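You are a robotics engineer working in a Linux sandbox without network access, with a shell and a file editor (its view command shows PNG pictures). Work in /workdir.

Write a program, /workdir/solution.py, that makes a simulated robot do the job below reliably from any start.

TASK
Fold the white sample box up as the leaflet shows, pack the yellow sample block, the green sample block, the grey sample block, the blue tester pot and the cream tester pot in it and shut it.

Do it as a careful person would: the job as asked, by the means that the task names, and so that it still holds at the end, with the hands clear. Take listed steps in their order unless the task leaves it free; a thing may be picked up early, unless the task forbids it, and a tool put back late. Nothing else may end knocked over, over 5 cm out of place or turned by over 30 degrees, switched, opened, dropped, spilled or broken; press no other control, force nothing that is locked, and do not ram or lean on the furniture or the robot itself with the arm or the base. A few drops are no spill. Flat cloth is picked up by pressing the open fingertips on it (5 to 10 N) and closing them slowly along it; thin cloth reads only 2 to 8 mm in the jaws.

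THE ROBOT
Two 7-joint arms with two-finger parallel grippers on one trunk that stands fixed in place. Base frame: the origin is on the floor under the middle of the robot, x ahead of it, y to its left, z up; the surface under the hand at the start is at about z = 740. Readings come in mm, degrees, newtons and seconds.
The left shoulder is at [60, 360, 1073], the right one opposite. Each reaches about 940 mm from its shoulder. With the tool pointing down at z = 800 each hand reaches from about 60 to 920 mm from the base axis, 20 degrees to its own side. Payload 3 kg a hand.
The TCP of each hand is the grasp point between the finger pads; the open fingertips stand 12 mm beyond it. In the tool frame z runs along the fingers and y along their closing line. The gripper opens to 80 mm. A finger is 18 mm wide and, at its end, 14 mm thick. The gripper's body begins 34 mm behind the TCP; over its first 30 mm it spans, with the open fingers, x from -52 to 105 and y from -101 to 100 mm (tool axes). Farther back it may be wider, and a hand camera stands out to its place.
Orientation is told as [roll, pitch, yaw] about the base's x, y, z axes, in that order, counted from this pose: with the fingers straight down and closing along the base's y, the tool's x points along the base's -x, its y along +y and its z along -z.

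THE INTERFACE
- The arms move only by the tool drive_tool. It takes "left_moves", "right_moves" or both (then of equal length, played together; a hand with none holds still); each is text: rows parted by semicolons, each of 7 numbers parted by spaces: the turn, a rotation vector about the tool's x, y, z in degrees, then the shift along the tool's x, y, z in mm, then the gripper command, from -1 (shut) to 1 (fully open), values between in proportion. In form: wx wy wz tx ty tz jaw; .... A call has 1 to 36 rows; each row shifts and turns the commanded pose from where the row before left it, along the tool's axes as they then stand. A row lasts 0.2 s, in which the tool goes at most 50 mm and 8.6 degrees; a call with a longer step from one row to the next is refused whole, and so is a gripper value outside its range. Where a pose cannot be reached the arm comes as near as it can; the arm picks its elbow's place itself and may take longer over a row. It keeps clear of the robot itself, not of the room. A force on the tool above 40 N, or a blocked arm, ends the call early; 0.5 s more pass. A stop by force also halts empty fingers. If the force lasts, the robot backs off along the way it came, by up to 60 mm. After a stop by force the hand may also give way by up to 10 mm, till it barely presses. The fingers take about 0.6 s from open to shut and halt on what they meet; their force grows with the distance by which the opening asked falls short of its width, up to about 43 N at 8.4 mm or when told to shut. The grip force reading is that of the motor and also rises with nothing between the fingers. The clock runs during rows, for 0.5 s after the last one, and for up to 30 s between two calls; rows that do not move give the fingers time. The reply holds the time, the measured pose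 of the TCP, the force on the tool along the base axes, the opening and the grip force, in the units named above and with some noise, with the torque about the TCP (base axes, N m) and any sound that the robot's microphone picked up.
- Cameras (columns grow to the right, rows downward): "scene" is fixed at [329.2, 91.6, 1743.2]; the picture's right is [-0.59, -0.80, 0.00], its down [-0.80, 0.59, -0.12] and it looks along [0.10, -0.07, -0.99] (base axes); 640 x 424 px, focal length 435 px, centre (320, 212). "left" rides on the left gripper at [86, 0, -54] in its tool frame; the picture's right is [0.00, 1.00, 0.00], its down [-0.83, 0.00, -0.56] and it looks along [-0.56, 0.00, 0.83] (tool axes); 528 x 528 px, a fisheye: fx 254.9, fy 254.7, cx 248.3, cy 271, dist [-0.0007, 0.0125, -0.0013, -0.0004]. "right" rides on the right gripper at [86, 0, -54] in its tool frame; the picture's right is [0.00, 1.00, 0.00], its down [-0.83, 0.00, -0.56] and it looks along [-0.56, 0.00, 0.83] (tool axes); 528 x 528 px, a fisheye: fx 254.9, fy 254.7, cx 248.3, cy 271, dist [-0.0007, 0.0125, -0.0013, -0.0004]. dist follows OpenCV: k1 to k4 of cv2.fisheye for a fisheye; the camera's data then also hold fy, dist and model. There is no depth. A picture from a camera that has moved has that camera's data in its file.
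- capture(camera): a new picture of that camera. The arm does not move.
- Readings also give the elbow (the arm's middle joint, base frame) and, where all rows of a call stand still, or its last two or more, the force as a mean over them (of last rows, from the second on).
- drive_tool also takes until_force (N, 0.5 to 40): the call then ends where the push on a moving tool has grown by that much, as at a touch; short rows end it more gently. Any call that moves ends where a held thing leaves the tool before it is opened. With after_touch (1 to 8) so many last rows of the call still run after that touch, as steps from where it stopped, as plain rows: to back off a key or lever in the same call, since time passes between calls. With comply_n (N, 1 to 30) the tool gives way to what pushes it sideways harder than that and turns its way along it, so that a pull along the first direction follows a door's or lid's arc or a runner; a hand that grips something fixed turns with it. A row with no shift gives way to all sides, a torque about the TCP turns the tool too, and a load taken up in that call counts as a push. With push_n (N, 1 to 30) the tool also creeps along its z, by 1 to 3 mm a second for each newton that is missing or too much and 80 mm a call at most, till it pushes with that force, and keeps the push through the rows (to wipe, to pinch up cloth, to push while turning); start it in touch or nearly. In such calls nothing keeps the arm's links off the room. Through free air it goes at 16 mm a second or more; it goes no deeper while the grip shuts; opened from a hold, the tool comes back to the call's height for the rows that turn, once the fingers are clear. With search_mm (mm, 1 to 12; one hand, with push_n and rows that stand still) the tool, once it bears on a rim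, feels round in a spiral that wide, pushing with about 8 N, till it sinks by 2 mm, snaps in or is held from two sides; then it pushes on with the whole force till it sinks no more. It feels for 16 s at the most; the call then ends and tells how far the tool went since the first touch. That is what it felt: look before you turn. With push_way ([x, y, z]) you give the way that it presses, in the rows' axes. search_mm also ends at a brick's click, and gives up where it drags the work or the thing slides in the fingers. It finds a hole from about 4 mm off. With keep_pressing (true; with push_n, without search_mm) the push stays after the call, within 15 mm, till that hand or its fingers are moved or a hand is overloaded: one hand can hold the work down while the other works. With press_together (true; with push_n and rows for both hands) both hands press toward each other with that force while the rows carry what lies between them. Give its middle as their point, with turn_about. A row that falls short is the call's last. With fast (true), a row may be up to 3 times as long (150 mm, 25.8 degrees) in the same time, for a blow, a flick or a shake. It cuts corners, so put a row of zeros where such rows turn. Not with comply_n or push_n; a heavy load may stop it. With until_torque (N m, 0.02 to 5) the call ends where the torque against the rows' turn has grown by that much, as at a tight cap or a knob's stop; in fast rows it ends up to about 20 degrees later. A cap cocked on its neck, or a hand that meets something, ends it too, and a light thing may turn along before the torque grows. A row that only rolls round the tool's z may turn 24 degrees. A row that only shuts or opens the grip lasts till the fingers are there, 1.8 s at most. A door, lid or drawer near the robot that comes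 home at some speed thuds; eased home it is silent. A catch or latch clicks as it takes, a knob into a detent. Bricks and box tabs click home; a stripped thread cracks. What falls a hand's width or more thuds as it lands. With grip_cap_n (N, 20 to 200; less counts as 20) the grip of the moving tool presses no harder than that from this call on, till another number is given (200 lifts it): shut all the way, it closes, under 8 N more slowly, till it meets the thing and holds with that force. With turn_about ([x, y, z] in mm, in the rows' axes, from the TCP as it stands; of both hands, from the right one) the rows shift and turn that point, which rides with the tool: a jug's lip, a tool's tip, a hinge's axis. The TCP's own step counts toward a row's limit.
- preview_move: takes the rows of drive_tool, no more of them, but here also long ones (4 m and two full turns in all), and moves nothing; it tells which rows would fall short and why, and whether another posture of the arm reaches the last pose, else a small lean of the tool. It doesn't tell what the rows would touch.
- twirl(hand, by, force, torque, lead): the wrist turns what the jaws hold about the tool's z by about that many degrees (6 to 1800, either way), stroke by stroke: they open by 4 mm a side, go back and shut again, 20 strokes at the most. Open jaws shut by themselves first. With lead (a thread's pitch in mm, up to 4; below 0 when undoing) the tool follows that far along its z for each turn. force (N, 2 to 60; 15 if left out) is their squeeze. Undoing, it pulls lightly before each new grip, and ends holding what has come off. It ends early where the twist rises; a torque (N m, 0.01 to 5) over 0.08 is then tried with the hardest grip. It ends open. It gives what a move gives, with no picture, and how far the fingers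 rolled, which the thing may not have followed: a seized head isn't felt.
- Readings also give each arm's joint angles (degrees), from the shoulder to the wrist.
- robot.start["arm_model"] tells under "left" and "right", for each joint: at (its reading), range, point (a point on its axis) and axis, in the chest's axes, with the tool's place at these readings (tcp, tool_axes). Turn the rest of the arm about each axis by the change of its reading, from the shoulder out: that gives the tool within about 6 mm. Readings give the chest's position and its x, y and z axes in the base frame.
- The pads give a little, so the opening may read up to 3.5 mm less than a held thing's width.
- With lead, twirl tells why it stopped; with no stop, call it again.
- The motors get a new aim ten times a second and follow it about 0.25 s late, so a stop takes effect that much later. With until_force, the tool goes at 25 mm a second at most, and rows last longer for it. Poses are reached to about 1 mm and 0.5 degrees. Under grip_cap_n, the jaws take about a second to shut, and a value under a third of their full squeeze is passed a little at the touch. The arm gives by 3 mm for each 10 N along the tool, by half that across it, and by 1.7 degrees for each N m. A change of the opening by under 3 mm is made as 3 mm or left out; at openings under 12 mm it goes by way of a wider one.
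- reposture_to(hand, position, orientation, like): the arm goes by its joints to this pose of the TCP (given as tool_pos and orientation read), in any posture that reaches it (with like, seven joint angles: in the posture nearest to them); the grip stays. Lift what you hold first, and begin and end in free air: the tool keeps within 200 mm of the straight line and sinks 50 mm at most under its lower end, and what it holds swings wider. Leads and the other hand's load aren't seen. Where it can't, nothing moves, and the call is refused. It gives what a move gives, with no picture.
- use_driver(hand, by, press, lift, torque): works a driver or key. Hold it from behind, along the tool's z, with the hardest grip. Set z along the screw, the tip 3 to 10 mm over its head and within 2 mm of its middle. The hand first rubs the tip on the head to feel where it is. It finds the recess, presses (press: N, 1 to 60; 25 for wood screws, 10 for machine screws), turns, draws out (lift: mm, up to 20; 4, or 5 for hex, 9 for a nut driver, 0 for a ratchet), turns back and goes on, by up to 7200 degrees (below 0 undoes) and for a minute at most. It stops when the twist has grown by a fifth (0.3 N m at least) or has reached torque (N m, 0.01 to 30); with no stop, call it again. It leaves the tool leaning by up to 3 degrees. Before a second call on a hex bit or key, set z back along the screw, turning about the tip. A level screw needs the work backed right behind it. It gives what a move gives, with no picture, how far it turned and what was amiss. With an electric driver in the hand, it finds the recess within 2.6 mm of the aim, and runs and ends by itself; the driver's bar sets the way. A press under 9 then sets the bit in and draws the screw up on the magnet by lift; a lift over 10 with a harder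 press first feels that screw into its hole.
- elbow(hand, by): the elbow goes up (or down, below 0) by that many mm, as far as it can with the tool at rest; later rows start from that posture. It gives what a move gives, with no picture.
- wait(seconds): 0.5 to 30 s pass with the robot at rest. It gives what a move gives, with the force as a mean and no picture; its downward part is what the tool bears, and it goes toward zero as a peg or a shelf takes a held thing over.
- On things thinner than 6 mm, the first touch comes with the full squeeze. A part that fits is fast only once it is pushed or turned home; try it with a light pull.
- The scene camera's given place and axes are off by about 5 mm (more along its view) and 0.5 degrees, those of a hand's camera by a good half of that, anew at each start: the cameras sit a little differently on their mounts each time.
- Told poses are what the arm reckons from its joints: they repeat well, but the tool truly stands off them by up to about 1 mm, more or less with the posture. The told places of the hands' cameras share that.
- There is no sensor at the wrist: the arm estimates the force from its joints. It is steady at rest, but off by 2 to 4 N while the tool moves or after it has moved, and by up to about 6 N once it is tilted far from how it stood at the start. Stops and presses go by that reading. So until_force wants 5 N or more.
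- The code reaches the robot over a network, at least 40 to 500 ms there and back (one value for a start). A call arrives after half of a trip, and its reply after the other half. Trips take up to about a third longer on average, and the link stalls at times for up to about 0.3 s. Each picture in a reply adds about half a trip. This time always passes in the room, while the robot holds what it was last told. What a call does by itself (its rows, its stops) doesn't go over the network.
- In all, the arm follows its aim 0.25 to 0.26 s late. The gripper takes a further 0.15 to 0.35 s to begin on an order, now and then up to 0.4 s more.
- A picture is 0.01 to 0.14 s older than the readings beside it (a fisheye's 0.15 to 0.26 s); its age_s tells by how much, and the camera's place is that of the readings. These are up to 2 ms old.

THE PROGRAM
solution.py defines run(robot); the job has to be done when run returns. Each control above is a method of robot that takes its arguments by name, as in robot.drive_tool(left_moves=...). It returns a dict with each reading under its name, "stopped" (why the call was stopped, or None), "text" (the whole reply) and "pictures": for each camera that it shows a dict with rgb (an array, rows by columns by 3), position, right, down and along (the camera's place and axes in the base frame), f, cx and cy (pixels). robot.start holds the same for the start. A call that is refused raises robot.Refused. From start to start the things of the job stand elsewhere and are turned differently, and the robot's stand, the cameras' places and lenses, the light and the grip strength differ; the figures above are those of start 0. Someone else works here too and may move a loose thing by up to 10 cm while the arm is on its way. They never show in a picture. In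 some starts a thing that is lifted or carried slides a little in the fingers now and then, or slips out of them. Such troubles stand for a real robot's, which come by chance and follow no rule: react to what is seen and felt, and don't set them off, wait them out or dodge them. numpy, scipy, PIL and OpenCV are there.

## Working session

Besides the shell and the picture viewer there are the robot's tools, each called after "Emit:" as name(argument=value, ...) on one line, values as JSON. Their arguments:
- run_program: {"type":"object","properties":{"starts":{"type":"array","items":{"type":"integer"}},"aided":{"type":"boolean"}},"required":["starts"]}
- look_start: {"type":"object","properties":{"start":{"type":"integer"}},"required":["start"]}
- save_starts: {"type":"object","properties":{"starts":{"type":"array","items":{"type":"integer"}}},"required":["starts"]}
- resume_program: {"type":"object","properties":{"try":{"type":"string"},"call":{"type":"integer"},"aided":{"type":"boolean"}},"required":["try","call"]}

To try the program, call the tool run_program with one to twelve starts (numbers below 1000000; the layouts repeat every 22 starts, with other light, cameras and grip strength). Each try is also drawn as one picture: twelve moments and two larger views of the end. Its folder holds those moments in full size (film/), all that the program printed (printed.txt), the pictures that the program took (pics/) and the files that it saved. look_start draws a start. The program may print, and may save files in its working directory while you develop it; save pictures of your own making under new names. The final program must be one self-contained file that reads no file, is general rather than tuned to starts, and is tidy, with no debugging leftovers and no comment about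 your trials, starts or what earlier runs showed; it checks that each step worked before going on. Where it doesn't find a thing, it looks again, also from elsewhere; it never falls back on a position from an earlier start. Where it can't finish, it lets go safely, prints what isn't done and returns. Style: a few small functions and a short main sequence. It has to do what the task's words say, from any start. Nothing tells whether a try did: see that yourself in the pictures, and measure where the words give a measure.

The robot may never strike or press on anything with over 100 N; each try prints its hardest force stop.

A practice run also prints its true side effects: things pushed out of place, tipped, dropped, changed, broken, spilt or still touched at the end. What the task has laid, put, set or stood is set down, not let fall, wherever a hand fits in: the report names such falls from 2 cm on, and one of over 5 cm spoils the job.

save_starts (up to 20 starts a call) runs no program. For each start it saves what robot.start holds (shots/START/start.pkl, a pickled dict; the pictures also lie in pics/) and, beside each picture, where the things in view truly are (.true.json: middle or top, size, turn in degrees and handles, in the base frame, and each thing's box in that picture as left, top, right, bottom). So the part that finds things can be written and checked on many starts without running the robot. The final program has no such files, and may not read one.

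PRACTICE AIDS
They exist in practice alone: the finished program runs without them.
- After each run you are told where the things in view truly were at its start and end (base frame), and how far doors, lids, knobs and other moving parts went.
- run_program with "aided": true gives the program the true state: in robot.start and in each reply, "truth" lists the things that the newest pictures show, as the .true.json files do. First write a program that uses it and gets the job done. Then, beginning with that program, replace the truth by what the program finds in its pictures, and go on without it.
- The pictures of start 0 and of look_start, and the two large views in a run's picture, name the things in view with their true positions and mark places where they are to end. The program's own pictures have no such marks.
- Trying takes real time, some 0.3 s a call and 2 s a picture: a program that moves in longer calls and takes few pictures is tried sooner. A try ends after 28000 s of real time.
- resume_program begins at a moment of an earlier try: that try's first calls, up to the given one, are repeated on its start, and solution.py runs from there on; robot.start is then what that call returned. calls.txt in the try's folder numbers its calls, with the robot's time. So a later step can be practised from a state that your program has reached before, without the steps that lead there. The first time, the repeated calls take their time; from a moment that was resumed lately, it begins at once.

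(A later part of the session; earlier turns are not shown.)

```bash
cd /workdir && cat src/c_arm.py && cat mk && cat dev/hook.py
```

```text
# ---------------------------------------------------------------- the arms

CLEAR, FAIR = 210, 18
SHOULDER = np.array([60, -360, 1073.0])
LIMITS = np.array([[-164, -99, -164, 6, -164, -33, -199], [164, 99, 164, 174, 164, 179, 109]])
LINKS = [(0, (0, -55, 0), (0, 55, 0), 60), (1, (0, 0, -310), (0, 0, -200), 58), (1, (0, 45, -190), (0, 95, 0), 46),
         (2, (0, 0, 0), (-88, 0, 0), 50), (2, (-88, 0, -35), (-88, 0, 75), 46), (3, (0, 0, 110), (40, 0, 280), 58)]
RADII = np.repeat([link[3] for link in LINKS], 5)
HAND = np.vstack([grid((-22, 22, 44), (-102, 102, 34), (-100, -34, 66)), grid((-52, 105, 157), (-20, 20, 40), (-84, -36, 48)),
                  grid((-9, 9, 18), (-54, 54, 108), (TIP, TIP, 1)), grid((0, 0, 1), (-90, 90, 180), (-170, -130, 40))])


def postures(p, R):
    """Joint angles with which the right arm reaches a pose, found by sweeping its last joint and thinned out evenly."""
    q7, branch = grid((-209, 119, .4), (-1, 1, 2)).T
    R6 = R @ rot(Z, -q7)
    d = p - R6 @ [-88, 0, 207] - SHOULDER
    upper, lower = np.hypot(82.5, 316), np.hypot(82.5, 384)
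    dx, _, dz = np.einsum('ni,nij->jn', d, R6)
    with np.errstate(invalid='ignore'):
        bend = np.arccos(((d * d).sum(1) - upper ** 2 - lower ** 2) / (2 * upper * lower))
        q4 = np.degrees(bend + np.arctan(82.5 / 316) + np.arctan(82.5 / 384))
        c, s = cs(q4)
        a, b = 82.5 * c - 316 * s - 82.5, 82.5 * s + 316 * c + 384
        q6 = wrap(-np.degrees(np.arctan2(dx, dz) + branch * np.arccos(b / np.hypot(dx, dz))) - 90) + 90
    q4, q6, q7, a, b, d, R6 = (v[np.isfinite(q6)] for v in (q4, q6, q7, a, b, d, R6))
    if not len(q6):
        return np.zeros((0, 7))
    R5 = R6 @ rot(Y, -q6)
    x, y, _ = np.einsum('ni,nij->jn', (d - b[:, None] * R5[:, :, 2]) / a[:, None], R5)
    q5 = np.degrees(np.arctan2(-y, x))
    shoulder = Rotation.from_matrix(R5 @ rot(Z, -q5) @ rot(Y, -q4)).as_euler('ZYZ', degrees=True)
    q = np.column_stack([shoulder, q4, q5, q6, q7])
    q = q[np.unique(np.cumsum(np.abs(np.diff(q, axis=0, prepend=0)).max(1)) // 4, return_index=True)[1]]
    return np.vstack([q, np.hstack([wrap(q[:, :3] * [1, -1, 1] + [180, 0, 180]), q[:, 3:]])])


def balls(q):
    """For rows of joint angles, the centres of balls that cover the right arm, and points of its hand."""
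    R3 = Rotation.from_euler('ZYZ', q[:, :3], degrees=True).as_matrix()
    R4 = R3 @ rot(Y, q[:, 3])
    R5 = R4 @ rot(Z, q[:, 4])
    elbow = SHOULDER + R3 @ [82.5, 0, 316]
    wrist = elbow + R4 @ [-82.5, 0, 384]
    R6 = R5 @ rot(Y, q[:, 5])
    frames = (elbow, R4), (wrist, R5), (wrist, R6), (SHOULDER, R3)
    centres = [frames[k][0] + frames[k][1] @ v for k, a, b, _ in LINKS for v in np.linspace(a, b, 5)]
    return np.stack(centres, 1), (wrist + R6 @ [-88, 0, 207])[:, None] + HAND @ (R6 @ rot(Z, q[:, 6])).swapaxes(1, 2)


def gaps(points, others):
    return cdist(points.reshape(-1, 3), others[0]).reshape(*points.shape[:2], -1)


def from_above(way):
    """A way with the descent to it from a height that is clear of the box, and the rise back to that height."""
    entry, leaving = (backed(pose, TABLE + CLEAR - pose[0][2]) for pose in (way[0], way[-1]))
    return [entry, *way, leaving]


class Arm:
    def __init__(self, bench, name):
        self.bench, self.robot, self.name = bench, bench.robot, name
        self.side = 1 if name == 'left' else -1
        self.mirror = np.diag([1.0, -self.side, 1.0])
        self.mount = np.zeros(6)
        self.take(self.robot.start)
        self.aim, self.jaw = self.pose, self.width

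    @property
    def other(self):
        return self.bench.arms[self.side > 0]

    def take(self, reply):
        keys = 'tool_pos', 'orientation', 'gripper_width', 'joint angles'
        position, turn, self.width, self.joints = (np.array(reply[f'{self.name}_{key}'], float) for key in keys)
        self.pose = position, Rotation.from_euler('xyz', turn, degrees=True).as_matrix() @ DOWN
        self.bench.clicks += reply['text'].count('click')
        return reply

    def settle(self, seconds=.5):
        self.take(self.robot.wait(seconds=seconds))

    def look(self):
        self.settle()
        return View(self.robot.capture(camera=self.name)['pictures'][self.name], self.mount)

    def row(self, start, end):
        turn = Rotation.from_matrix(start[1].T @ end[1]).as_rotvec(degrees=True)
        return ' '.join('%.3f' % v for v in (*turn, *(end[0] - start[0]) @ start[1], min(1, self.jaw / 40 - 1)))

    def move(self, *poses, jaw=None, step=45, **options):
        """Drive through the poses; tells whether until_force ended the move."""
        self.jaw = self.jaw if jaw is None else jaw
        while poses:
            fine = subdivided([self.aim, *poses], step + 1e-6, 8.4)
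            rows = ';'.join(map(self.row, [self.aim, *fine], fine[:36]))
            reply = self.take(self.robot.drive_tool(**{self.name + '_moves': rows}, **options))
            self.aim, poses = fine[:36][-1], fine[36:]
            if reply['stopped'] or 'out of reach' in reply['text']:
                self.aim = self.pose
                if 'left the tool' in reply['text']:
                    poses = fine[int(re.search(r'in row (\d+)', reply['text'])[1]) - 1:]
                elif reply['stopped'] and 'until_force' in options and 'its limit' not in reply['text']:
                    return True
                else:
                    raise Trouble(f'the {self.name} arm was held up')
        return False

    def grip(self, jaw, **options):
        self.move(*[self.aim] * 3, jaw=jaw, **options)

    def has_card(self):
        return 1.5 < self.width < 6

    def pinch(self):
        self.grip(0, grip_cap_n=20)
        if not self.has_card():
            raise Trouble('the card is not between the fingers')

    def touch(self, pose, force=6):
        return self.move(pose, step=2, until_force=force)

    def press(self, force, jaw=None):
        self.move(*[self.aim] * 5, jaw=jaw, push_n=force, keep_pressing=True)

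    def hover(self, z):
        """Bring the hand to a height by its readings, whatever it has been pressing on."""
        for _ in range(12):
            if abs(z - self.pose[0][2]) > .4:
                self.move(above(self.aim, 1.3 * (z - self.pose[0][2])))

    def rise(self, height):
        """Draw the fingers back to a height over the table; after a jolt, go on slowly."""
        self.settle()
        self.aim = self.pose
        goal = backed(self.aim, max(0, TABLE + height - self.aim[0][2]))
        try:
            self.move(goal, step=25)
        except Trouble:
            self.move(goal, step=4)
        self.aim = self.pose

    def room(self, q, beside, floor=0):
        """For rows of joint angles, the room (mm) to the surroundings, the other arm, the joints' ends and a floor."""
        links, hand = (points @ self.mirror for points in balls(q))
        others, other_hand = (points @ self.other.mirror for points in balls(beside[None]))
        resting = other_hand[..., 2].min() > TABLE + 300
        return np.min([(np.minimum(self.bench.off_fixtures(links), (gaps(links, others) - RADII).min(2) - 5) - RADII).min(1),
                       3 * (gaps(hand, others) - RADII).min((1, 2)), 3 * (gaps(links, other_hand).min(2) - RADII).min(1),
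                       3 * np.minimum(q - LIMITS[0], LIMITS[1] - q).min(1), 3 * (q[:, 3] - 30), 3 * (125 - np.abs(q[:, 4])),
                       8 + np.abs(q[:, 5]), hand[..., 2].min(1) - floor, gaps(hand, other_hand).min((1, 2)) - (45 if resting else -99)], axis=0)

    def plan(self, *poses, travel=False, beside=None, then=()):
        """The best joint angles at the first pose for driving on through the others, and the room that they leave.

        The other arm stands as it does, or with the joint angles beside; then is a way that it is to go afterwards.
        """
        beside, poses = self.other.joints if beside is None else beside, [poses[0], *subdivided(poses, 60, 25)]
        options = [postures(self.mirror @ p, self.mirror @ R @ self.mirror) for p, R in poses]
        if not all(map(len, options)):
            return None, -np.inf
        start = q = lowest = options[0]
        room = np.full(len(q), np.inf)
        for later, (p, _) in zip(options, poses):
            q, before = later[cdist(q, later).argmin(1)], q
            lowest = q if p[2] < TABLE + 70 else lowest
            room = np.min([room, self.room(q, beside), 120 - (np.abs(q - before) * [2, 2, 2, 2, 2, 1, 1]).max(1)], axis=0)
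            if room.max() < -50:
                return None, -np.inf
            start, q, lowest, room = (rows[room > min(-5, room.max() - 15)] for rows in (start, q, lowest, room))
        floor = min(self.pose[0][2], poses[0][0][2]) - 65
        for share in (.2, .4, .6, .8) if travel else ():
            slack = max(10, 15 - self.room(self.joints[None], beside)[0] * share)
            room = np.minimum(room, self.room(start + share * (self.joints - start), beside, floor) + slack)
        elbow = balls(start)[0][:, 2]
        if not self.bench.leaflet or min(self.side, self.bench.leaflet.yaw) > 0:
            awkward = 3 * np.abs(start[:, 0]) + 30 * np.maximum(0, -start[:, 1])
        else:
            awkward = .3 * np.abs(start[:, 0]) + np.hypot(elbow[:, 1] + 500, np.minimum(0, elbow[:, 2] - 1250))

        def cost(k):
            return awkward[k] + 20 * np.maximum(0, 30 - room[k])

        best, *rest = np.argsort(cost(slice(None)))[:120:6]
        for k in [best, *rest] if then else ():
            if cost(k) <= cost(best):
                room[k] = min(room[k], self.other.plan(*from_above(then), travel=True, beside=lowest[k])[1])
                best = min(best, k, key=cost)
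        return start[best], min(room[best], *(self.bench.off_fixtures(p + HAND @ R.T).min() for p, R in poses))

    def room_for(self, way, then=()):
        """The room that the arm has to come down and go a way, while the other arm goes the way then."""
        alone = min(arm.plan(*from_above(poses), travel=True)[1] for arm, poses in ((self, way), (self.other, then)) if poses)
        return self.plan(*from_above(way), travel=True, then=then)[1] if then and alone > 0 else alone

    def go(self, pose, *later, least=0, then=()):
        """Travel by the joints to a pose in free air, in a posture that suits the later poses."""
        for out in (0, 30, 60, 90):
            entry = pose[0] + out * X
            joints, room = self.plan((entry, pose[1]), pose, *later, travel=True, then=then)
            if room < least - 2 * self.bench.attempt:
                raise Trouble(f'the {self.name} arm has no room')
            if joints[3] < 160:
                break
        turn = Rotation.from_matrix(pose[1] @ DOWN).as_euler('xyz', degrees=True)
        self.take(self.robot.reposture_to(hand=self.name, position=entry.tolist(), orientation=turn.tolist(), like=joints.tolist()))
        self.aim = self.pose
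        if np.linalg.norm(self.pose[0] - entry) > 10:
            raise Trouble(f'the {self.name} arm was held up')
        if out:
            self.move(pose)

    def approach(self, jaw, *way, then=()):
        """Get ready over the first pose of a way."""
        self.go(*from_above(way), then=then)
        self.move(backed(way[0], 95), jaw=jaw)

    def let_go(self):
        """Set down whatever is still in the fingers and lift the hand off the work."""
        if self.jaw == 0 and self.width > 30:
            self.touch(above(self.aim, TABLE + TIP + 4 - self.aim[0][2]), 8)
        if self.jaw == 0 and self.width > 1.5:
            self.grip(self.width + 10)
        if self.pose[0][2] < TABLE + 100:
            self.rise(130)

    def rest(self):
        pose = self.bench.home + (300 * Y * self.side if self.bench.leaflet else 40 * X + 240 * Y * self.side), DOWN
        if np.linalg.norm(self.pose[0] - pose[0]) > 10:
            self.let_go()
            self.rise(CLEAR if self.bench.leaflet else 390)
            self.go(pose, least=-40)


#!/usr/bin/env python3
"""./mk [last] | ./mk RUN FIRST [LAST] | ./mk final"""
import os, sys, glob, json
a=sys.argv[1:]; src=''.join(open(f).read() for f in sorted(glob.glob('/workdir/src/[a-e]_*.py')))
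if a==['final']: open('/workdir/solution.py','w').write(src); sys.exit()
state,first,last=None,0,99
if len(a)==1: last=int(a[0])
if len(a)>1:
    d=glob.glob('/workdir/runs/%03d_start%s'%(int(a[0].split(':')[0]),(a[0]+':*').split(':')[1]))[0]; first=int(a[1]); last=int(a[2]) if len(a)>2 else 99
    state=[json.loads(l.split(' ',2)[2]) for l in open(d+'/states.txt') if l.startswith('STATE %d '%first)][-1]
    print('resume',d.split('/')[-1],'call',state['call'])
open('/workdir/solution.py','w').write(src+open('/workdir/dev/hook.py').read()+'\nSTATE, FIRST, LAST, PEEK = %r, %d, %d, %r\n'%(state,first,last,bool(os.environ.get('PEEK'))))


# ================================================================ DEV HOOK
import json, time, traceback
TRUTH, CALLS, CLOCK, SHOWN = {}, [0], [0], {}


say = print


def print(*a, **k):
    with open('log.txt', 'a') as f:
        say(*a, file=f, **k)
    if a and str(a[0]).startswith(('FAILED', 'Trouble', 'END')):
        say(STEP[0], *[str(x)[:110] for x in a])


STEP, BENCH = [0], []


def peek(tag, arm):
    if PEEK:
        r = arm.bench.robot.wait(seconds=.5)
        for a in arm.bench.arms:
            arm.bench.robot.capture(camera=a.name)
        print('     ', tag, 'tip', np.round(arm.bench.box.local(arm.pose[0] + arm.pose[1][:, 2] * TIP), 1), 'w', arm.width, 'F', np.round(r[arm.name + '_wrist_force']), end='')
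        hinges()


def note(tag, *v):
    print('   ', tag, *[np.round(x, 1) if not isinstance(x, str) else x for x in v])


class Spy:
    def __init__(self, robot):
        self.r, self.start, self.Refused = robot, robot.start, robot.Refused

    def __getattr__(self, name):
        def call(**k):
            r = getattr(self.r, name)(**k)
            CALLS[0] += 1
            CLOCK[0] = r.get('time_s', CLOCK[0])
            if name != 'capture' and BENCH and BENCH[0].box:
                b, f = BENCH[0], [f for f in traceback.extract_stack() if f.name not in ('call', 'move', 'grip', 'touch', 'press', 'g')][-1]
                line = '%d %s:%d ' % (CALLS[0], f.name, f.lineno)
                for tag, a in (('F', b.front), ('B', b.back)) if hasattr(b, 'front') else ():
                    p, o = np.array(r[a.name + '_tool_pos']), r[a.name + '_orientation']
                    p = b.box.local(p + (Rotation.from_euler('xyz', o, degrees=True).as_matrix() @ DOWN)[:, 2] * TIP)
                    if p[2] < 300:
                        line += '%s(%.1f %.1f %.1f) w%.1f f[%d %d %d] ' % (tag, *p, r[a.name + '_gripper_width'], *np.round(np.array(r[a.name + '_wrist_force']) @ b.box.axes))
                say(line + str(r['stopped'] or '')[:260], file=open('replies.txt', 'a'))
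            if name == 'capture':
                TRUTH.update({t['name']: dict(t, at=CALLS[0]) for t in r.get('truth', [])})
            if (r.get('stopped') and ('until_force' not in k or 'its limit' in r['text'])) or 'out of reach' in r['text']:
                print('    !! call', CALLS[0], ['%s:%d' % (f.name, f.lineno) for f in traceback.extract_stack()[-4:-2]], str(r['stopped'])[:70], [l[:150] for l in r['text'].split('\n') if 'out of reach' in l], *[np.round(r[n + '_joint angles']).astype(int).tolist() for n in ('left', 'right')])
            if 'heard' in r['text']:
                print('    >> call', CALLS[0], [l for l in r['text'].split('\n') if 'heard' in l])
            return r
        return call


def hinges():
    b = TRUTH.get('white sample box')
    if b:
        now = {''.join(w[0] for w in n[17:].split()): round(t.get('now', 0)) for n, t in sorted(TRUTH.items()) if n.startswith('white sample box ')}
        now['tilt'] = round(b['tilt'])
        print('', *['%s=%d' % (k, v) for k, v in now.items() if abs(v - SHOWN.get(k, 0)) > 1], end='')
        SHOWN.update({k: v for k, v in now.items() if abs(v - SHOWN.get(k, 0)) > 1})
    print()


def err(name, x, y, yaw, period=360):
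    t = TRUTH.get(name)
    return '%s(%.1f %.1f %.1f)' % (name.split()[0], x - t['centre'][0], y - t['centre'][1], wrap(yaw - t['yaw'], period)) if t else ''


def spy(owner, name, after):
    f = owner[name] if isinstance(owner, dict) else getattr(owner, name)

    def g(*a, **k):
        r = f(*a, **k)
        after(r, *a)
        return r
    g.__name__ = name
    owner.__setitem__(name, g) if isinstance(owner, dict) else setattr(owner, name, g)


SCORE, SCORES = [0], []
spy(globals(), 'fit', lambda r, *a: SCORE.__setitem__(0, r[1]))
spy(Bench, 'find_box', lambda r, b, *a: (print('    call', CALLS[0], 'box', np.round([r.x, r.y, r.yaw], 1), *SCORES, err('white sample box', r.x, r.y, r.yaw, 180)[5:], end=''), hinges(), SCORES.clear()))
def items_seen(r, b, *a):
    bad = [err(n, i.frame.x, i.frame.y, i.frame.yaw * i.block, 180 if i.block else 1e-3) for n, i in b.items.items() if n in TRUTH and np.hypot(*(i.frame.origin[:2] - TRUTH[n]['centre'][:2])) > 5.5]
    if bad or len(b.items) + len(b.packed) < 5:
        print('    items', len(b.items), *bad)


spy(Bench, 'find_items', items_seen)
spy(Bench, 'fit_box', lambda r, b, v, shape, far, step: SCORES.append('%d:%.2f' % (far, r[1])))
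spy(Bench, 'find_leaflet', lambda r, b, f: note('leaflet', [b.leaflet.x, b.leaflet.y, b.leaflet.yaw], SCORE[0] * 10))
spy(globals(), 'next_slot', lambda r, b: (r[1] or r[0] != SLOTS[len(b.packed)]) and note('slot', r[0][0], r[0][1:], r[1]))
spy(Bench, 'tour', lambda r, b, a: note('tour', a.name))
spy(Bench, 'find_end', lambda r, b: note('end', b.end))
spy(globals(), 'calibrate', lambda r, *a: note('mount', r))
spy(globals(), 'take', lambda r, b, arm, item, *a: note('took', item.name, arm.name, arm.width, err(item.name, b.items[item.name].frame.x, b.items[item.name].frame.y, b.items[item.name].frame.yaw, 180)))


def pk(b, tag):
    t0 = CALLS[0]
    for c in ('scene', b.front.name, b.back.name):
        b.robot.capture(camera=c)
    h = {''.join(w[0] for w in n[17:].split()): t.get('now', 0) for n, t in TRUTH.items() if n.startswith('white sample box ') and t['at'] > t0}
    s = ' '.join('%s=%.1f' % (k, h[k]) for k in ('fw', 'wt', 'iw', 'ls', 'rs', 'lfe', 'rfe') if k in h)
    if all(k in h for k in ('fw', 'wt', 'iw')):
        a = np.cumsum([h['fw'], h['wt'], h['iw']])
        s += ' tab(%.1f %.1f)' % (-81.5 - cs(a)[0] @ [47.3, 6.6, 47.1], 1.5 + cs(a)[1] @ [47.3, 6.6, 47.1])
    arm = b.front
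    print(tag, np.round(b.box.local(arm.pose[0] + arm.pose[1][:, 2] * TIP), 1)[1:], 'w', arm.width, s, 'clicks', b.clicks)


for _n in ('grip', 'move'):
    spy(Arm, _n, lambda r, a, *k, _n=_n: PEEK and a is getattr(a.bench, 'front', 0) and traceback.extract_stack()[-3].name == 'press_tabs' and (_n == 'grip' or len(k) > 1) and pk(a.bench, '  %s B%.1f' % (_n, a.other.pose[0][2] - 752)))


def save(*a):
    say(*a, file=open('states.txt', 'a'), flush=True)


def dump(b):
    F = lambda f: f and [round(float(v), 2) for v in (f.x, f.y, f.yaw)] + [f.side]
    return json.dumps(dict(call=CALLS[0], leaflet=F(b.leaflet), end=float(b.end), box=F(b.box), upright=b.upright, packed={n: F(i.frame)[:3] + [l] for n, (i, l) in b.packed.items()}, clicks=b.clicks,
                           items={n: F(i.frame)[:3] for n, i in b.items.items()}, mounts=[np.round(a.mount, 2).tolist() for a in b.arms]))


def run(robot):
    b = Bench(Spy(robot))
    BENCH.append(b)
    if STATE:
        CALLS[0] = STATE['call']
        b.leaflet, b.box, b.upright, b.packed = Frame(*STATE['leaflet']), Frame(*STATE['box']), STATE['upright'], {}
        for k, n in enumerate(STATE['packed']):
            v = STATE['packed'][n] if isinstance(STATE['packed'], dict) else (*SLOTS[k][1:], 0)
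            b.packed[n] = Item(n, *v[:3]), v[3]
        b.end, b.clicks, b.tipped = STATE['end'], STATE['clicks'], FIRST > 8
        b.items = {n: Item(n, *v) for n, v in STATE['items'].items()}
        b.back, b.front = b.arms[::b.box.side]
        for a, m in zip(b.arms, STATE['mounts']):
            a.mount = np.array(m)
    if 'test' in globals():
        return test(b)
    for i, (name, step, *arguments) in list(enumerate(steps()))[FIRST:LAST + 1]:
        save('STATE', i, dump(b))
        STEP[0] = i
        print('==', i, name, 't=%d' % CLOCK[0], 'cpu=%d' % time.process_time())
        try:
            assert insist(b, step, *arguments)
        except Exception as e:
            print('FAILED', repr(e), [(f.name, f.lineno) for f in traceback.extract_tb(e.__traceback__)][1:])
            break
    else:
        b.rest()
        save('STATE', i + 1, dump(b))
    for c in ('left', 'right', 'scene'):
        b.robot.capture(camera=c)
    hinges()
    print('END', CALLS[0], *['%s=%d' % kv for kv in SHOWN.items()])
```

```bash
cd /workdir && cat src/a_base.py && cat src/d_bench.py
```

```text
"""Fold the sample box, pack the five samples in it and shut it.

The box frame has its origin under the middle of the base and y toward the lid. The hand on
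the side of the front wall is called front, the hand on the side of the lid is called back.
"""
import re
from contextlib import suppress
from itertools import product

import cv2
import numpy as np
from scipy.ndimage import map_coordinates
from scipy.optimize import minimize
from scipy.spatial.distance import cdist
from scipy.spatial.transform import Rotation

X, Y, Z = np.eye(3)
DOWN = np.diag([-1.0, 1.0, -1.0])
TABLE = 740.0
TIP = 12.0


class Trouble(Exception):
    """A step did not come out as it should."""


# ---------------------------------------------------------------- geometry

def rot(axis, degrees):
    return Rotation.from_rotvec(np.multiply.outer(np.radians(degrees), axis)).as_matrix()


def cs(degrees):
    return np.cos(np.radians(degrees)), np.sin(np.radians(degrees))


def wrap(degrees, period=360):
    return (degrees + period / 2) % period - period / 2


def grid(*ranges):
    axes = [np.arange(low, high + step / 2, step) for low, high, step in ranges]
    return np.stack(np.meshgrid(*axes), -1).reshape(-1, len(axes))


def stance(yaw, lean=0, tilt=0):
    """A turn of the hand from straight down: about z, then x (lean), then y (tilt)."""
    return rot(Y, tilt) @ rot(X, lean) @ rot(Z, yaw)


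def above(pose, by):
    return pose[0] + by * Z, pose[1]


def backed(pose, by):
    """A pose drawn back along the fingers till it is higher by so much."""
    return pose[0] + by * pose[1][:, 2] / pose[1][2, 2], pose[1]


def subdivided(poses, step, turn_step):
    """The poses after the first, with more put in between so that no step is longer than these."""
    fine = []
    for (p0, R0), (p, R) in zip(poses, poses[1:]):
        turn = Rotation.from_matrix(R0.T @ R).as_rotvec(degrees=True)
        n = int(np.ceil(max(1, np.linalg.norm(p - p0) / step, np.linalg.norm(turn) / turn_step)))
        fine += [(p0 + (p - p0) * k / n, R0 @ rot(turn, k / n)) for k in range(1, n + 1)]
    return fine


class Frame:
    """A frame on the table top; side = -1 mirrors its y, so that one recipe serves both hands."""

    def __init__(self, x, y, yaw, side=1):
        self.x, self.y, self.yaw, self.side = x, y, yaw, side
        self.flip = np.diag([1.0, side, 1.0])
        self.axes = rot(Z, yaw) @ self.flip
        self.origin, self.numbers = np.array([x, y, TABLE]), np.array([x, y, yaw + 90 - 90 * side])

    def __call__(self, *point):
        return self.origin + self.axes @ np.array(point, float)

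    def local(self, points):
        return (points - self.origin) @ self.axes

    def pose(self, point, turn, tool=(0, 0, TIP)):
        """The pose of the TCP that brings a point of the tool to a point of this frame."""
        R = self.axes @ turn @ DOWN @ self.flip
        return self(*point) - R @ self.flip @ np.array(tool, float), R

    def toward(self, other, share):
        return Frame(*(self.origin + share * (other.origin - self.origin))[:2], self.yaw + share * (other.yaw - self.yaw), self.side)


# ---------------------------------------------------------------- the bench

class Item:
    """A sample on the table; tilt is the lean of the fingers that are to grasp it."""

    def __init__(self, name, x, y, yaw, tilt=0):
        self.name, self.frame, self.block, self.tilt = name, Frame(x, y, yaw), 'block' in name, tilt

    def off(self, points):
        half, radius = ((20, 27.5), 0) if self.block else ((0, 0), 21)
        return np.linalg.norm(np.maximum(np.abs(self.frame.local(points)[..., :2]) - half, 0), axis=-1) - radius

    def rim(self):
        return (BLOCK if self.block else POT)[:, :3] @ self.frame.axes.T + self.frame.origin

    def width(self, turn):
        return 42 if not self.block else 55 if abs(wrap(turn, 180)) < 45 else 40

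    def grasp(self, turn):
        return self.frame.pose((0, 0, 8), stance(turn) @ rot(Y, self.tilt))


def fit_item(views, name, spots, finest):
    """Find a sample by its hue; the grey one, which hardly differs from the table, by its label and its edges."""
    block, colours = 'block' in name, COLOURS[name]
    poses = np.array([(x, y, yaw) for x, y, _ in spots for yaw in range(0, 360 if block else 1, 20)])
    sign = (lambda view: view.like(colours), BLOCK if block else POT) if colours else (View.pale, LABEL)
    pose, score, view = max(((*fit([view], *sign, poses, 6, finest), view) for view in views), key=lambda found: found[1])
    if not colours:
        poses = np.array([pose, [*Frame(*pose)(0, -32, 0)[:2], pose[2] + 180]])
        pose, _ = fit([view], lambda view: view.bright / .15, BLOCK * [1, 1, 1, 1, 1, 0], poses, 2, finest, np.abs)
    return Item(name, *pose) if score > .55 else None


class Bench:
    """The two arms and what their cameras have found."""

    def __init__(self, robot):
        self.robot, self.clicks, self.attempt = robot, 0, 0
        self.leaflet, self.end, self.box, self.tipped, self.upright = None, 330, None, False, False
        self.items, self.packed, self.blocked = {}, {}, []
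        self.arms = [Arm(self, 'left'), Arm(self, 'right')]

    def off_fixtures(self, points):
        """The distance from the leaflet, from the door past one end of the bench and from the things at its other end."""
        x, y, _ = np.moveaxis(points, -1, 0)
        if not self.leaflet:
            return np.minimum(points[..., 2] - TABLE - 265, np.hypot(np.maximum(0, 390 - y), np.maximum(0, np.abs(x - 290) - 50)))
        u, v, z = np.moveaxis(self.leaflet.local(points), -1, 0)
        way = np.sign(self.leaflet.yaw)
        before, along_bench = way * (x - self.leaflet.x) + 160, 860 - self.end + way * y
        door = np.hypot(np.maximum(0, self.end + 50 - way * y - .6 * np.minimum(0, before + 60)), np.maximum(0, before))
        leaflet = np.max([np.abs(u) - 210, .44 * z - .9 * v, z - 265, v - 195], axis=0)
        scrap_tray = np.max([along_bench, np.abs(before - 320) - 62, z - 30], axis=0)
        return np.min([leaflet, door, scrap_tray, np.maximum(along_bench + 80, z - np.clip(265 + v, 140, 265))], axis=0)

    def off_box(self, points):
        """The least distance of points from those parts of the box that may stand up."""
        x, y, z = self.box.local(points).T
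        parts = ([(-83, 83, 45), (75, 275, 185)] if self.upright else [(-83, 115, 150), (115, 310, 40)] if self.tipped else
                 [(-83, 83, 48)] if self.clicks else [(-140, 135, 45)])
        return min(np.max([np.abs(x) - 83, first - y, y - last, z - top], axis=0).min() for first, last, top in parts)

    def room(self, item, turn):
        """How far the hand that grasps an item keeps from the leaflet, the box and the other items."""
        p, R = item.grasp(turn)
        half = item.width(turn) / 2 + 6
        body = p + HAND @ R.T
        fingers = p + grid((-9, 9, 9), (-half - 14, half + 14, half / 3), (0, 0, 1)) @ R.T
        rooms = [self.off_fixtures(body).min()]
        rooms += [other.off(fingers).min() + 5 for other in self.items.values() if other.name != item.name]
        return min(*rooms, self.off_box(np.vstack([body, fingers])) + 5)

    def rest(self):
        """Bring the hands home: the higher one first, unless the other arm is in its way."""
        with suppress(Trouble, self.robot.Refused):
            max(self.arms, key=lambda arm: arm.pose[0][2]).rest()
        for arm in self.arms:
            arm.let_go()
        for arm in sorted(self.arms, key=lambda arm: arm.side * arm.pose[0][1]):
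            arm.rest()

    @property
    def home(self):
        """The point between the resting hands; from behind the leaflet it lies farther out and away from the door."""
        return np.array([690, min(0, self.end - 492), 1130] if self.leaflet and self.leaflet.yaw > 0 else [600, 0, 1130])

    def survey(self):
        self.rest()
        self.views = [arm.look() for arm in self.arms]

    def tour(self, arm):
        """Views from over the middle of the work, with the hand turned three ways."""
        self.rest()
        middle, views = self.box(0, 60, 320) if self.box else (600, 0, TABLE + 380), []
        y = self.home[1] + 50 * arm.side
        middle = np.clip(middle, (520, y - 80, 0), (640, y + 80, 2000))
        for yaw in (0, -80, -160):
            arm.go((middle, stance(yaw * arm.side) @ DOWN))
            views.append(arm.look())
        arm.rest()
        return views

    def search(self, name, look):
        """What look finds in the survey's views, or else in views from other places."""
        found = look(self.views)
        for arm in self.arms:
            found = found or look(self.tour(arm))
        if not found:
            raise Trouble(f'the {name} is not to be seen')
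        return found

    def find_leaflet(self, finest):
        def look(views):
            pose, score = fit(views, View.white, LEAFLET, poses, 12, finest)
            return score > .3 and Frame(*pose)

        poses = np.vstack([grid((620, 880, 12), (-200, 200, 12), (-104, -76, 3.5)), grid((380, 560, 12), (-200, 250, 12), (76, 104, 3.5))])
        self.leaflet = self.search('leaflet', look)

    def find_blank(self):
        def look(views):
            pose, score = fit(views, View.white, BLANK, poses[self.leaflet.local(poses)[:, 1] < -130], 16, 6)
            return score > .35 and Frame(*pose[:2], wrap(pose[2], 180), 1 if abs(wrap(pose[2])) < 90 else -1)

        poses = grid((300, 820, 16), (-300, 300, 16), (0, 355, 5))
        self.box = self.search('blank', look)

    def find_end(self):
        """How far to the side the bench ends; past that end, the floor shows redder than the top."""
        way, ends = np.sign(self.leaflet.yaw), np.arange(300, 560, 4)
        view = self.views[int(way < 0)]
        poses = np.array([(self.leaflet.x + 150 * way, way * end, 90 - 90 * way) for end in ends])
        steps = view.steps(view.hue @ [-4, 4], outline([(200, 0, 0), (-200, 0, 0)]), poses, 5)
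        self.end = ends[np.nansum(steps, 1).argmax()]

    def fit_box(self, views, shape, far, step):
        """The best place for an outline of the box near the place where it was, and its score."""
        box = self.box
        poses = grid((-far, far, step), (-far, far, step), (-far / 4, far / 4, step / 2)) + box.numbers
        (x, y, yaw), score = fit(views, View.card, shape * [box.side, 1, 1, box.side, 1, 1], poses, step, 2.6)
        return Frame(x, y, wrap(yaw, 180), box.side), score

    def find_box(self, shape):
        """Find the box by the outline that it should have, or else by another, which also tells whether it stands on its base."""
        def look(views):
            found = []
            for points in (shape, BENT_FLAP, TRAY) if self.clicks else (shape, LID):
                found += [(*self.fit_box(views, points, *extent), points) for extent in ((8, 2), (120, 8))]
                box, score, points = max(found, key=lambda found: found[1])
                if score > (.65 if self.clicks else .42):
                    break
            return score > .4 and (box, points)

        self.survey()
        self.box, self.shape = self.search('box', look)
        self.upright = self.shape is TRAY
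        return self.box

    def confirm(self, arm):
        """Make sure that the box has not been moved since it was found; gives the views, that of the arm first."""
        views = [arm.look(), arm.other.look()]
        here, anywhere = (max(self.fit_box([view], self.shape, *extent)[1] for view in views) for extent in ((4, 2), (104, 8)))
        if anywhere > max(.4 if len(self.shape) > 60 else .75, here + .1) + .05 * self.attempt:
            raise Trouble('the box has been moved')
        return views

    def check_gone(self, panel, rest):
        """Make sure that an outline is no longer where it was, seen from the rest of the box."""
        self.find_box(rest)
        if self.shape is rest and self.fit_box(self.views, panel, 4, 2)[1] > .4:
            raise Trouble('the card did not fold')

    def find_items(self):
        spots = grid((-602, 602, 7), (-400, 110, 7), (0, 0, 1)) @ self.leaflet.axes.T + self.leaflet.origin
        spots = spots[(self.off_fixtures(spots) > 15) & (np.abs(spots[:, 1] * np.sign(self.leaflet.yaw) + 445 - self.end) < 445)]
        for name in [name for name in COLOURS if name not in self.packed]:
            self.items[name] = self.search(name, lambda views: fit_item(views, name, spots, 3) or self.items.get(name))
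            u, v, _ = self.box.local(self.items[name].frame.origin)
            if self.upright and max(abs(u), abs(v)) < 75:
                self.packed[name] = Item(name, u, v, self.box.side * (self.items.pop(name).frame.yaw - self.box.yaw)), 0

    def parking(self, item, zone):
        """Spots for a sample, best first: well off a zone, and along the leaflet, or away from the door where the leaflet leaves little room."""
        rear, local = self.leaflet.yaw > 0, grid((-600, 600, 12), (-290, -50, 12), (0, 0, 1))
        spots = local @ self.leaflet.axes.T + self.leaflet.origin
        clear = cdist(spots[:, :2], zone[:, :2]).min(1)
        cost = np.linalg.norm(spots - item.frame.origin, axis=1) - local[:, 1] + 2 * rear * spots[:, 1] - 4 * np.minimum(clear, 70)
        low, high = (self.end - 860, self.end - 80) if rear else (-295, 295)
        free = (low < spots[:, 1]) & (spots[:, 1] < high) & (clear > 28) & (self.off_fixtures(spots) > 40)
        return spots[free][np.argsort(cost[free])]

    def pose(self, *place):
        return self.box.pose(*place)

    def berth(self, shape, gap, y, room):
        """Where the box is to lie: square to the leaflet, near a gap and a y, and where room tells that the hands fit."""
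        here, way, tried = self.box, np.sign(self.leaflet.yaw), []
        yaw, y = wrap(self.leaflet.yaw + 90, 180), y * here.side + .6 * self.home[1]
        foot = self.leaflet.x - np.tan(np.radians(yaw)) * (y - self.leaflet.y)
        gap = gap if way > 0 else np.clip(foot - 470, 260, 330 if self.upright else 260)
        for offset in sorted(grid((-60, 60, 20), (-200, 200, 40), (0, 0, 1)), key=np.linalg.norm):
            self.box = Frame(*Frame(foot + way * gap, y, yaw)(*offset)[:2], yaw, here.side)
            clear = self.off_fixtures(footprint(self.box, shape)).min()
            tried.append((min(clear, room()) if clear > 10 else -np.inf, self.box))
            if tried[-1][0] > FAIR + 2 * self.attempt:
                break
        self.box = here
        return max(tried, key=lambda found: found[0])[1]


def get_ready(bench):
    """Find the leaflet and the blank, and learn from the blank how each camera sits."""
    bench.survey()
    bench.find_leaflet(8)
    bench.find_end()
    bench.find_blank()
    bench.back, bench.front = bench.arms[::bench.box.side]
    for arm, first in zip(bench.arms, bench.views):
        arm.mount = calibrate([first, *bench.tour(arm)], bench.box.numbers)
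    bench.find_leaflet(4)


# ---------------------------------------------------------------- moving the samples

def take(bench, arm, item, turn, way):
    """Look at an item from close by and grasp it, in a posture that suits the way that it is to go."""
    arm.approach(80, item.grasp(turn), *way)
    (near, far), spots = bench.confirm(arm), item.frame.origin + grid((-126, 126, 7), (-126, 126, 7), (0, 0, 1))
    seen = fit_item([near], item.name, spots, 1.5) or fit_item([far], item.name, spots, 3)
    if not seen:
        del bench.items[item.name]
        raise Trouble(f'the {item.name} is not where it was')
    yaw = item.frame.yaw + wrap(seen.frame.yaw - item.frame.yaw, 180) * item.block
    seen = bench.items[item.name] = Item(item.name, seen.frame.x, seen.frame.y, yaw, item.tilt)
    if bench.room(seen, turn) < 2 or arm.plan(seen.grasp(turn))[1] < 0:
        raise Trouble(f'there is no room to grasp the {item.name}')
    arm.move(above(seen.grasp(turn), 60), above(seen.grasp(turn), 24), jaw=item.width(turn) + 14)
    if arm.move(seen.grasp(turn), step=4, until_force=8):
        raise Trouble(f'the fingers came down on the {item.name}')
    arm.grip(0, grip_cap_n=20)
    if not -5 < arm.width - item.width(turn) < 12:
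        raise Trouble(f'the {item.name} was not grasped')


def put(arm, way):
    """Carry what the hand holds along a way and set it down; tells whether it found room there, and else puts it back."""
    width, start = float(arm.width), arm.aim
    for route in (way, [above(way[-1], 60), *way[-2::-1], start]):
        arm.move((arm.aim[0] * [1, 1, 0] + route[0][0] * Z, arm.aim[1]), *route[1:-1], above(route[-1], 45), step=25)
        if arm.width < width - 12:
            raise Trouble('a sample slipped out of the fingers')
        arm.move(route[-1], step=4, until_force=8)
        if arm.pose[0][2] < route[-1][0][2] + 13:
            break
    arm.grip(width + 7)
    arm.move(above(arm.aim, 60), step=10)
    return route is way


def grasps(bench, item, turns):
    """The ways (room, arm, turn) to grasp an item, the roomiest first."""
    ways = []
    for turn in turns:
        room = bench.room(item, turn)
        for arm in bench.arms if room > 4 else ():
            near = arm.side * item.frame.y / 100
            ways.append((min(room, arm.plan(item.grasp(turn))[1], 20) + near - abs(wrap(turn, 90)) * item.block, arm, turn))
    return sorted((way for way in ways if way[0] > -20), key=lambda way: -way[0])


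def lowest_way(bench, start, goal):
    """The way to carry a sample from one grasp to another, no higher than the box makes needful."""
    load = np.vstack([HAND, grid((-30, 30, 30), (-30, 30, 30), (20, 20, 1))])
    for height in (45, 70, 200):
        way = [above(start, height), above(goal, height), goal]
        if min(bench.off_box(p + load @ R.T) for p, R in subdivided(way[:2], 25, 20)) > 5:
            break
    return way


def shift(bench, found, zone, wanted=lambda item: True):
    """Set an item down at the best free spot outside a zone; tells whether there was one."""
    zone = np.vstack([zone, *(other.rim() for other in bench.items.values() if other.name != found.name)])
    turns = [turn for turn in range(0, 360, 15) if abs(wrap(turn, 90)) < 20]
    ways = [(score - abs(item.tilt), arm, turn, item) for item in (Item(found.name, *found.frame.numbers, tilt) for tilt in (0, -10, 10))
            for score, arm, turn in grasps(bench, item, turns)]
    ways = sorted(ways, key=lambda way: -way[0])[:16]
    for ceiling, (_, arm, turn, item) in product((100, 300), ways[bench.attempt:] + ways[:bench.attempt]):
        start, square, spots = item.grasp(turn), turn - wrap(turn, 90) * item.block, bench.parking(item, zone)
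        least = min(10, arm.room_for([start]) - 2)
        while len(spots) and least > 2:
            options = [Item(item.name, *spots[0, :2], bench.leaflet.yaw + yaw - square, item.tilt) for yaw in (90, 0, 180, 270)]
            options = [moved for moved in options if moved.off(zone).min() > 8 and bench.room(moved, square) > 10]
            for moved in sorted(options, key=lambda moved: abs(wrap(moved.frame.yaw + square - item.frame.yaw - turn)) // 60):
                way, parked = lowest_way(bench, start, moved.grasp(square)), Item(item.name, *moved.frame.numbers)
                if way[0][0][2] < TABLE + ceiling and arm.plan(way[-1])[1] > FAIR and arm.room_for([start, *way]) > least:
                    if not wanted(parked):
                        break
                    take(bench, arm, item, turn, way)
                    if not put(arm, way):
                        raise Trouble('the spot is not free')
                    bench.items[item.name] = parked
                    return True
            spots = spots[np.linalg.norm(spots - spots[0], axis=1) > (40 if options else 0)]
    return False


def footprint(box, shape):
    """Points all over the table area that the box covers."""
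    middle = grid((-81, 81, 27), (min(-83, *shape[:, 1]), 296, 16), (0, 0, 1))
    return np.vstack([middle, shape[:, :3] * [1, 1, 0]]) @ box.axes.T + box.origin


SLOTS = [('block', 0, 52, 90), ('pot', 0, 5, 90), ('pot', 0, -42, 90), ('block', -47, -2, 0), ('block', 47, -2, 0)]
SPARE = np.vstack([grid((-18, 18, 6), (-42, 42, 6), (90, 90, 1)), grid((-48, 48, 6), (-14, 16, 6), (0, 0, 1))])


def next_slot(bench):
    """A slot and its layer: the first of the plan that is free, else the roomiest place on the floor or on a packed sample."""
    def merit(slot, layer):
        item, contents = Item(*slot), [*bench.packed.values(), *bench.blocked]
        reach = item.width(0) / 2 + 18
        points = np.vstack([item.rim(), item.frame.origin + grid((-9, 9, 9), (-reach, reach, reach / 5), (0, 0, 1)) @ item.frame.axes.T])
        gap = min([10] + [other.off(points).min() for other, level in contents if level == layer])
        miss = min([99] + [np.linalg.norm(other.frame.origin - item.frame.origin) for other, level in bench.packed.values() if not level])
        return gap - layer * (4 + miss / 2)

    kinds = [kind for kind in ('block', 'pot') if any(kind in name for name in bench.items)]
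    planned = [slot for slot in SLOTS if slot[0] in kinds and merit(slot, 0) > 4.5]
    slots = [(kind, *place) for kind in kinds for place in [*(slot[1:] for slot in SLOTS), *SPARE]]
    return (planned[0], 0) if planned else max(product(slots, (0, 1)), key=lambda found: merit(*found))


def in_slot(bench, slot, layer=0):
    """The poses of a hand that sets a sample into a slot; near the lid, its camera has to point away from it."""
    _, u, v, yaw = slot
    return [bench.pose((u, v, 11 + 19 * layer), stance(yaw - half_turn)) for half_turn in (0, 180)[:1 + (v < 25)]]


def packing_ways(bench, item, goals, least):
    """Some ways (score, item, arm, turn, poses) to carry an item to a goal, low and round the open lid or else over it."""
    box, ways = bench.box, []
    x, y, _ = box.local(item.frame.origin)
    corners = [(x, y), (200 * np.sign(x), y), (200 * np.sign(x), -30)] if y > -30 or abs(x) > 200 else [(x, y)]
    for (score, arm, turn), goal in product(grasps(bench, item, range(0, 360, 180 if item.block else 30)), goals):
        start = item.grasp(turn)
        for route, height in ((corners, 82), ([(x, y)], 200)) if len(ways) < 6 and arm.plan(goal)[1] > least else ():
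            way = [(box(*corner, height), start[1]) for corner in route + [(0, -30)]]
            way += [(way[-1][0], goal[1]), (box(0, -30, 82), goal[1]), above(goal, TABLE + 82 - goal[0][2]), goal]
            room = arm.room_for([start, *way])
            if room > least:
                ways.append((score + min(room, 20) + 3 * np.trace(start[1].T @ goal[1]) - height / 5, item, arm, turn, way))
                break
    return ways


def pack(bench, count, handed_over=False):
    """With so many samples in the box, put in one more; where no hand can, hand one over to the other hand first."""
    def room():
        reach = max(bench.front.room_for([goal]) for goal in in_slot(bench, SLOTS[count]))
        return min(reach, bench.front.room_for(righting(bench, 0)))

    box = prepare(bench, TRAY, 250, -120, room)
    if len(bench.packed) > count:
        return
    slot, layer = next_slot(bench)
    items, goals = [item for item in bench.items.values() if slot[0] in item.name], in_slot(bench, slot, layer)
    least, zone = 8 - 2 * bench.attempt, footprint(box, TRAY)
    ways = sorted((way for item in items for way in packing_ways(bench, item, goals, least)), key=lambda way: -way[0])
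    if not ways:
        if handed_over or not any(shift(bench, item, zone, lambda parked: packing_ways(bench, parked, goals, least + 5)) for item in items):
            raise Trouble(f'no {slot[0]} can be carried to the box')
        return pack(bench, count, True)
    _, item, arm, turn, way = ways[bench.attempt * 2 % len(ways)]
    take(bench, arm, item, turn, way)
    if not put(arm, way):
        bench.blocked.append((Item(*slot), layer))
        raise Trouble('the slot is not free')
    del bench.items[item.name]
    if np.linalg.norm(bench.find_box(TRAY).origin - box.origin) > 12:
        raise Trouble('the box has been moved')
    bench.packed[item.name] = Item(*slot), layer


# ---------------------------------------------------------------- moving the box

def low_corner(turn):
    return 9 * np.sign(round(turn[2, 0], 3))


class Hold:
    """A hand that presses the card down at a point, leaving room for the way that the other hand is to go."""

    def __init__(self, arm, point, turn, way=tuple, target=None):
        self.arm, self.place, self.way, self.target = arm, (point, turn, (low_corner(turn), 0, TIP)), way, target

    def spots(self):
        return [box.pose(*self.place) for box in (self.arm.bench.box, self.target) if box]

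    def room(self):
        return self.arm.room_for(self.spots(), self.way())

    def press(self, jaw, force=26):
        arm, bench, spots = self.arm, self.arm.bench, self.spots()
        arm.approach(jaw, *spots, then=self.way())
        bench.confirm(arm)
        radius = self.place[0][1] - 72.5
        if bench.upright and radius > 0:
            swing = [radius * (np.array([0, *cs(angle)]) - Y) @ bench.box.axes.T for angle in range(55, 5, -6)]
            arm.move(*[(spots[0][0] + offset, spots[0][1]) for offset in swing], step=6)
        arm.move(above(spots[0], 7))
        self.offset = bench.box.origin - arm.pose[0]
        if not arm.touch(above(spots[0], -6)):
            raise Trouble('there is no card to hold down')
        arm.press(force)

    def follow(self):
        """Shift the frame of the box by as much as the holding hand has given way."""
        self.arm.settle()
        bench = self.arm.bench
        bench.box = Frame(*(self.arm.pose[0] + self.offset)[:2], bench.box.yaw, bench.box.side)


def along(pose, box, target):
    """The poses of a hand that rides with the box to a new place."""
    frames = [box.toward(target, share) for share in np.linspace(0, 1, 7)[1:]]
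    return [(frame(*box.local(pose[0])), frame.axes @ box.axes.T @ pose[1]) for frame in frames]


def slide(bench, target):
    """Slide the box over the table with the fingertips on its lid."""
    holds = [Hold(arm, (0, 150, 2), stance(yaw), target=target) for arm, yaw in ((bench.back, -90), (bench.front, 90))]
    hold = max(holds, key=lambda hold: min(hold.room(), 20))
    hold.press(60 if bench.tipped else 80, 16)
    hold.arm.move(*along(hold.arm.aim, bench.box, bench.box.toward(target, 1.08)), step=5, push_n=16)
    bench.box = target


def at_wall(bench, tipped, z=30):
    """The pose that pinches a side wall of the tray, which is tipped about its back crease."""
    return bench.pose([0, 81.5, 1.5] + rot(X, -tipped) @ [-81.5, -121.5, z - 1.5], stance(90, -tipped))


def righting(bench, tipped):
    return [at_wall(bench, tipped, 70)] + [at_wall(bench, angle) for angle in range(tipped, -1, -10)]


def carry_tray(bench, target, tipped=0):
    """Take the tray by a side wall, set it on its base and slide it to a place."""
    arm, way = bench.front, righting(bench, tipped)
    arm.approach(40, *way, *along(way[-1], bench.box, target))
    arm.move(*way[:2], step=20)
    arm.pinch()
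    arm.move(*[at_wall(bench, angle) for angle in range(tipped, -1, -2)])
    arm.move(*along(arm.aim, bench.box, target), step=10)
    arm.grip(30)
    bench.box = target


def prepare(bench, shape, gap, y, room, fingers=()):
    """Look at the bench, clear the samples out of the way and bring the box to its berth, or near it where that will do."""
    target, moves = None, 0
    for _ in range(14):
        box = bench.find_box(shape)
        bench.find_items()
        target = target or bench.berth(shape, gap, y, room)
        far, turn = np.linalg.norm(target.origin - box.origin), abs(target.yaw - box.yaw)
        if far < 5 and turn < 2 or far < 40 and turn < 6 and room() > FAIR - 5 * moves:
            target = box
        zone = np.vstack([footprint(box.toward(target, share), shape) for share in np.linspace(0, 1, 9)]
                         + [target(*spot, 0) + grid((-16, 16, 16), (-16, 16, 16), (0, 0, 1)) for spot in fingers])
        in_the_way = [item for item in bench.items.values() if item.off(zone).min() < 3]
        if in_the_way:
            if not any(shift(bench, item, zone) for item in sorted(in_the_way, key=lambda item: -bench.leaflet.local(item.frame.origin)[1])):
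                raise Trouble('there is no free spot for a sample')
        elif target is box:
            return box
        else:
            (carry_tray if bench.upright else slide)(bench, target)
            moves += 1
    raise Trouble('the box does not come to lie clear')
```

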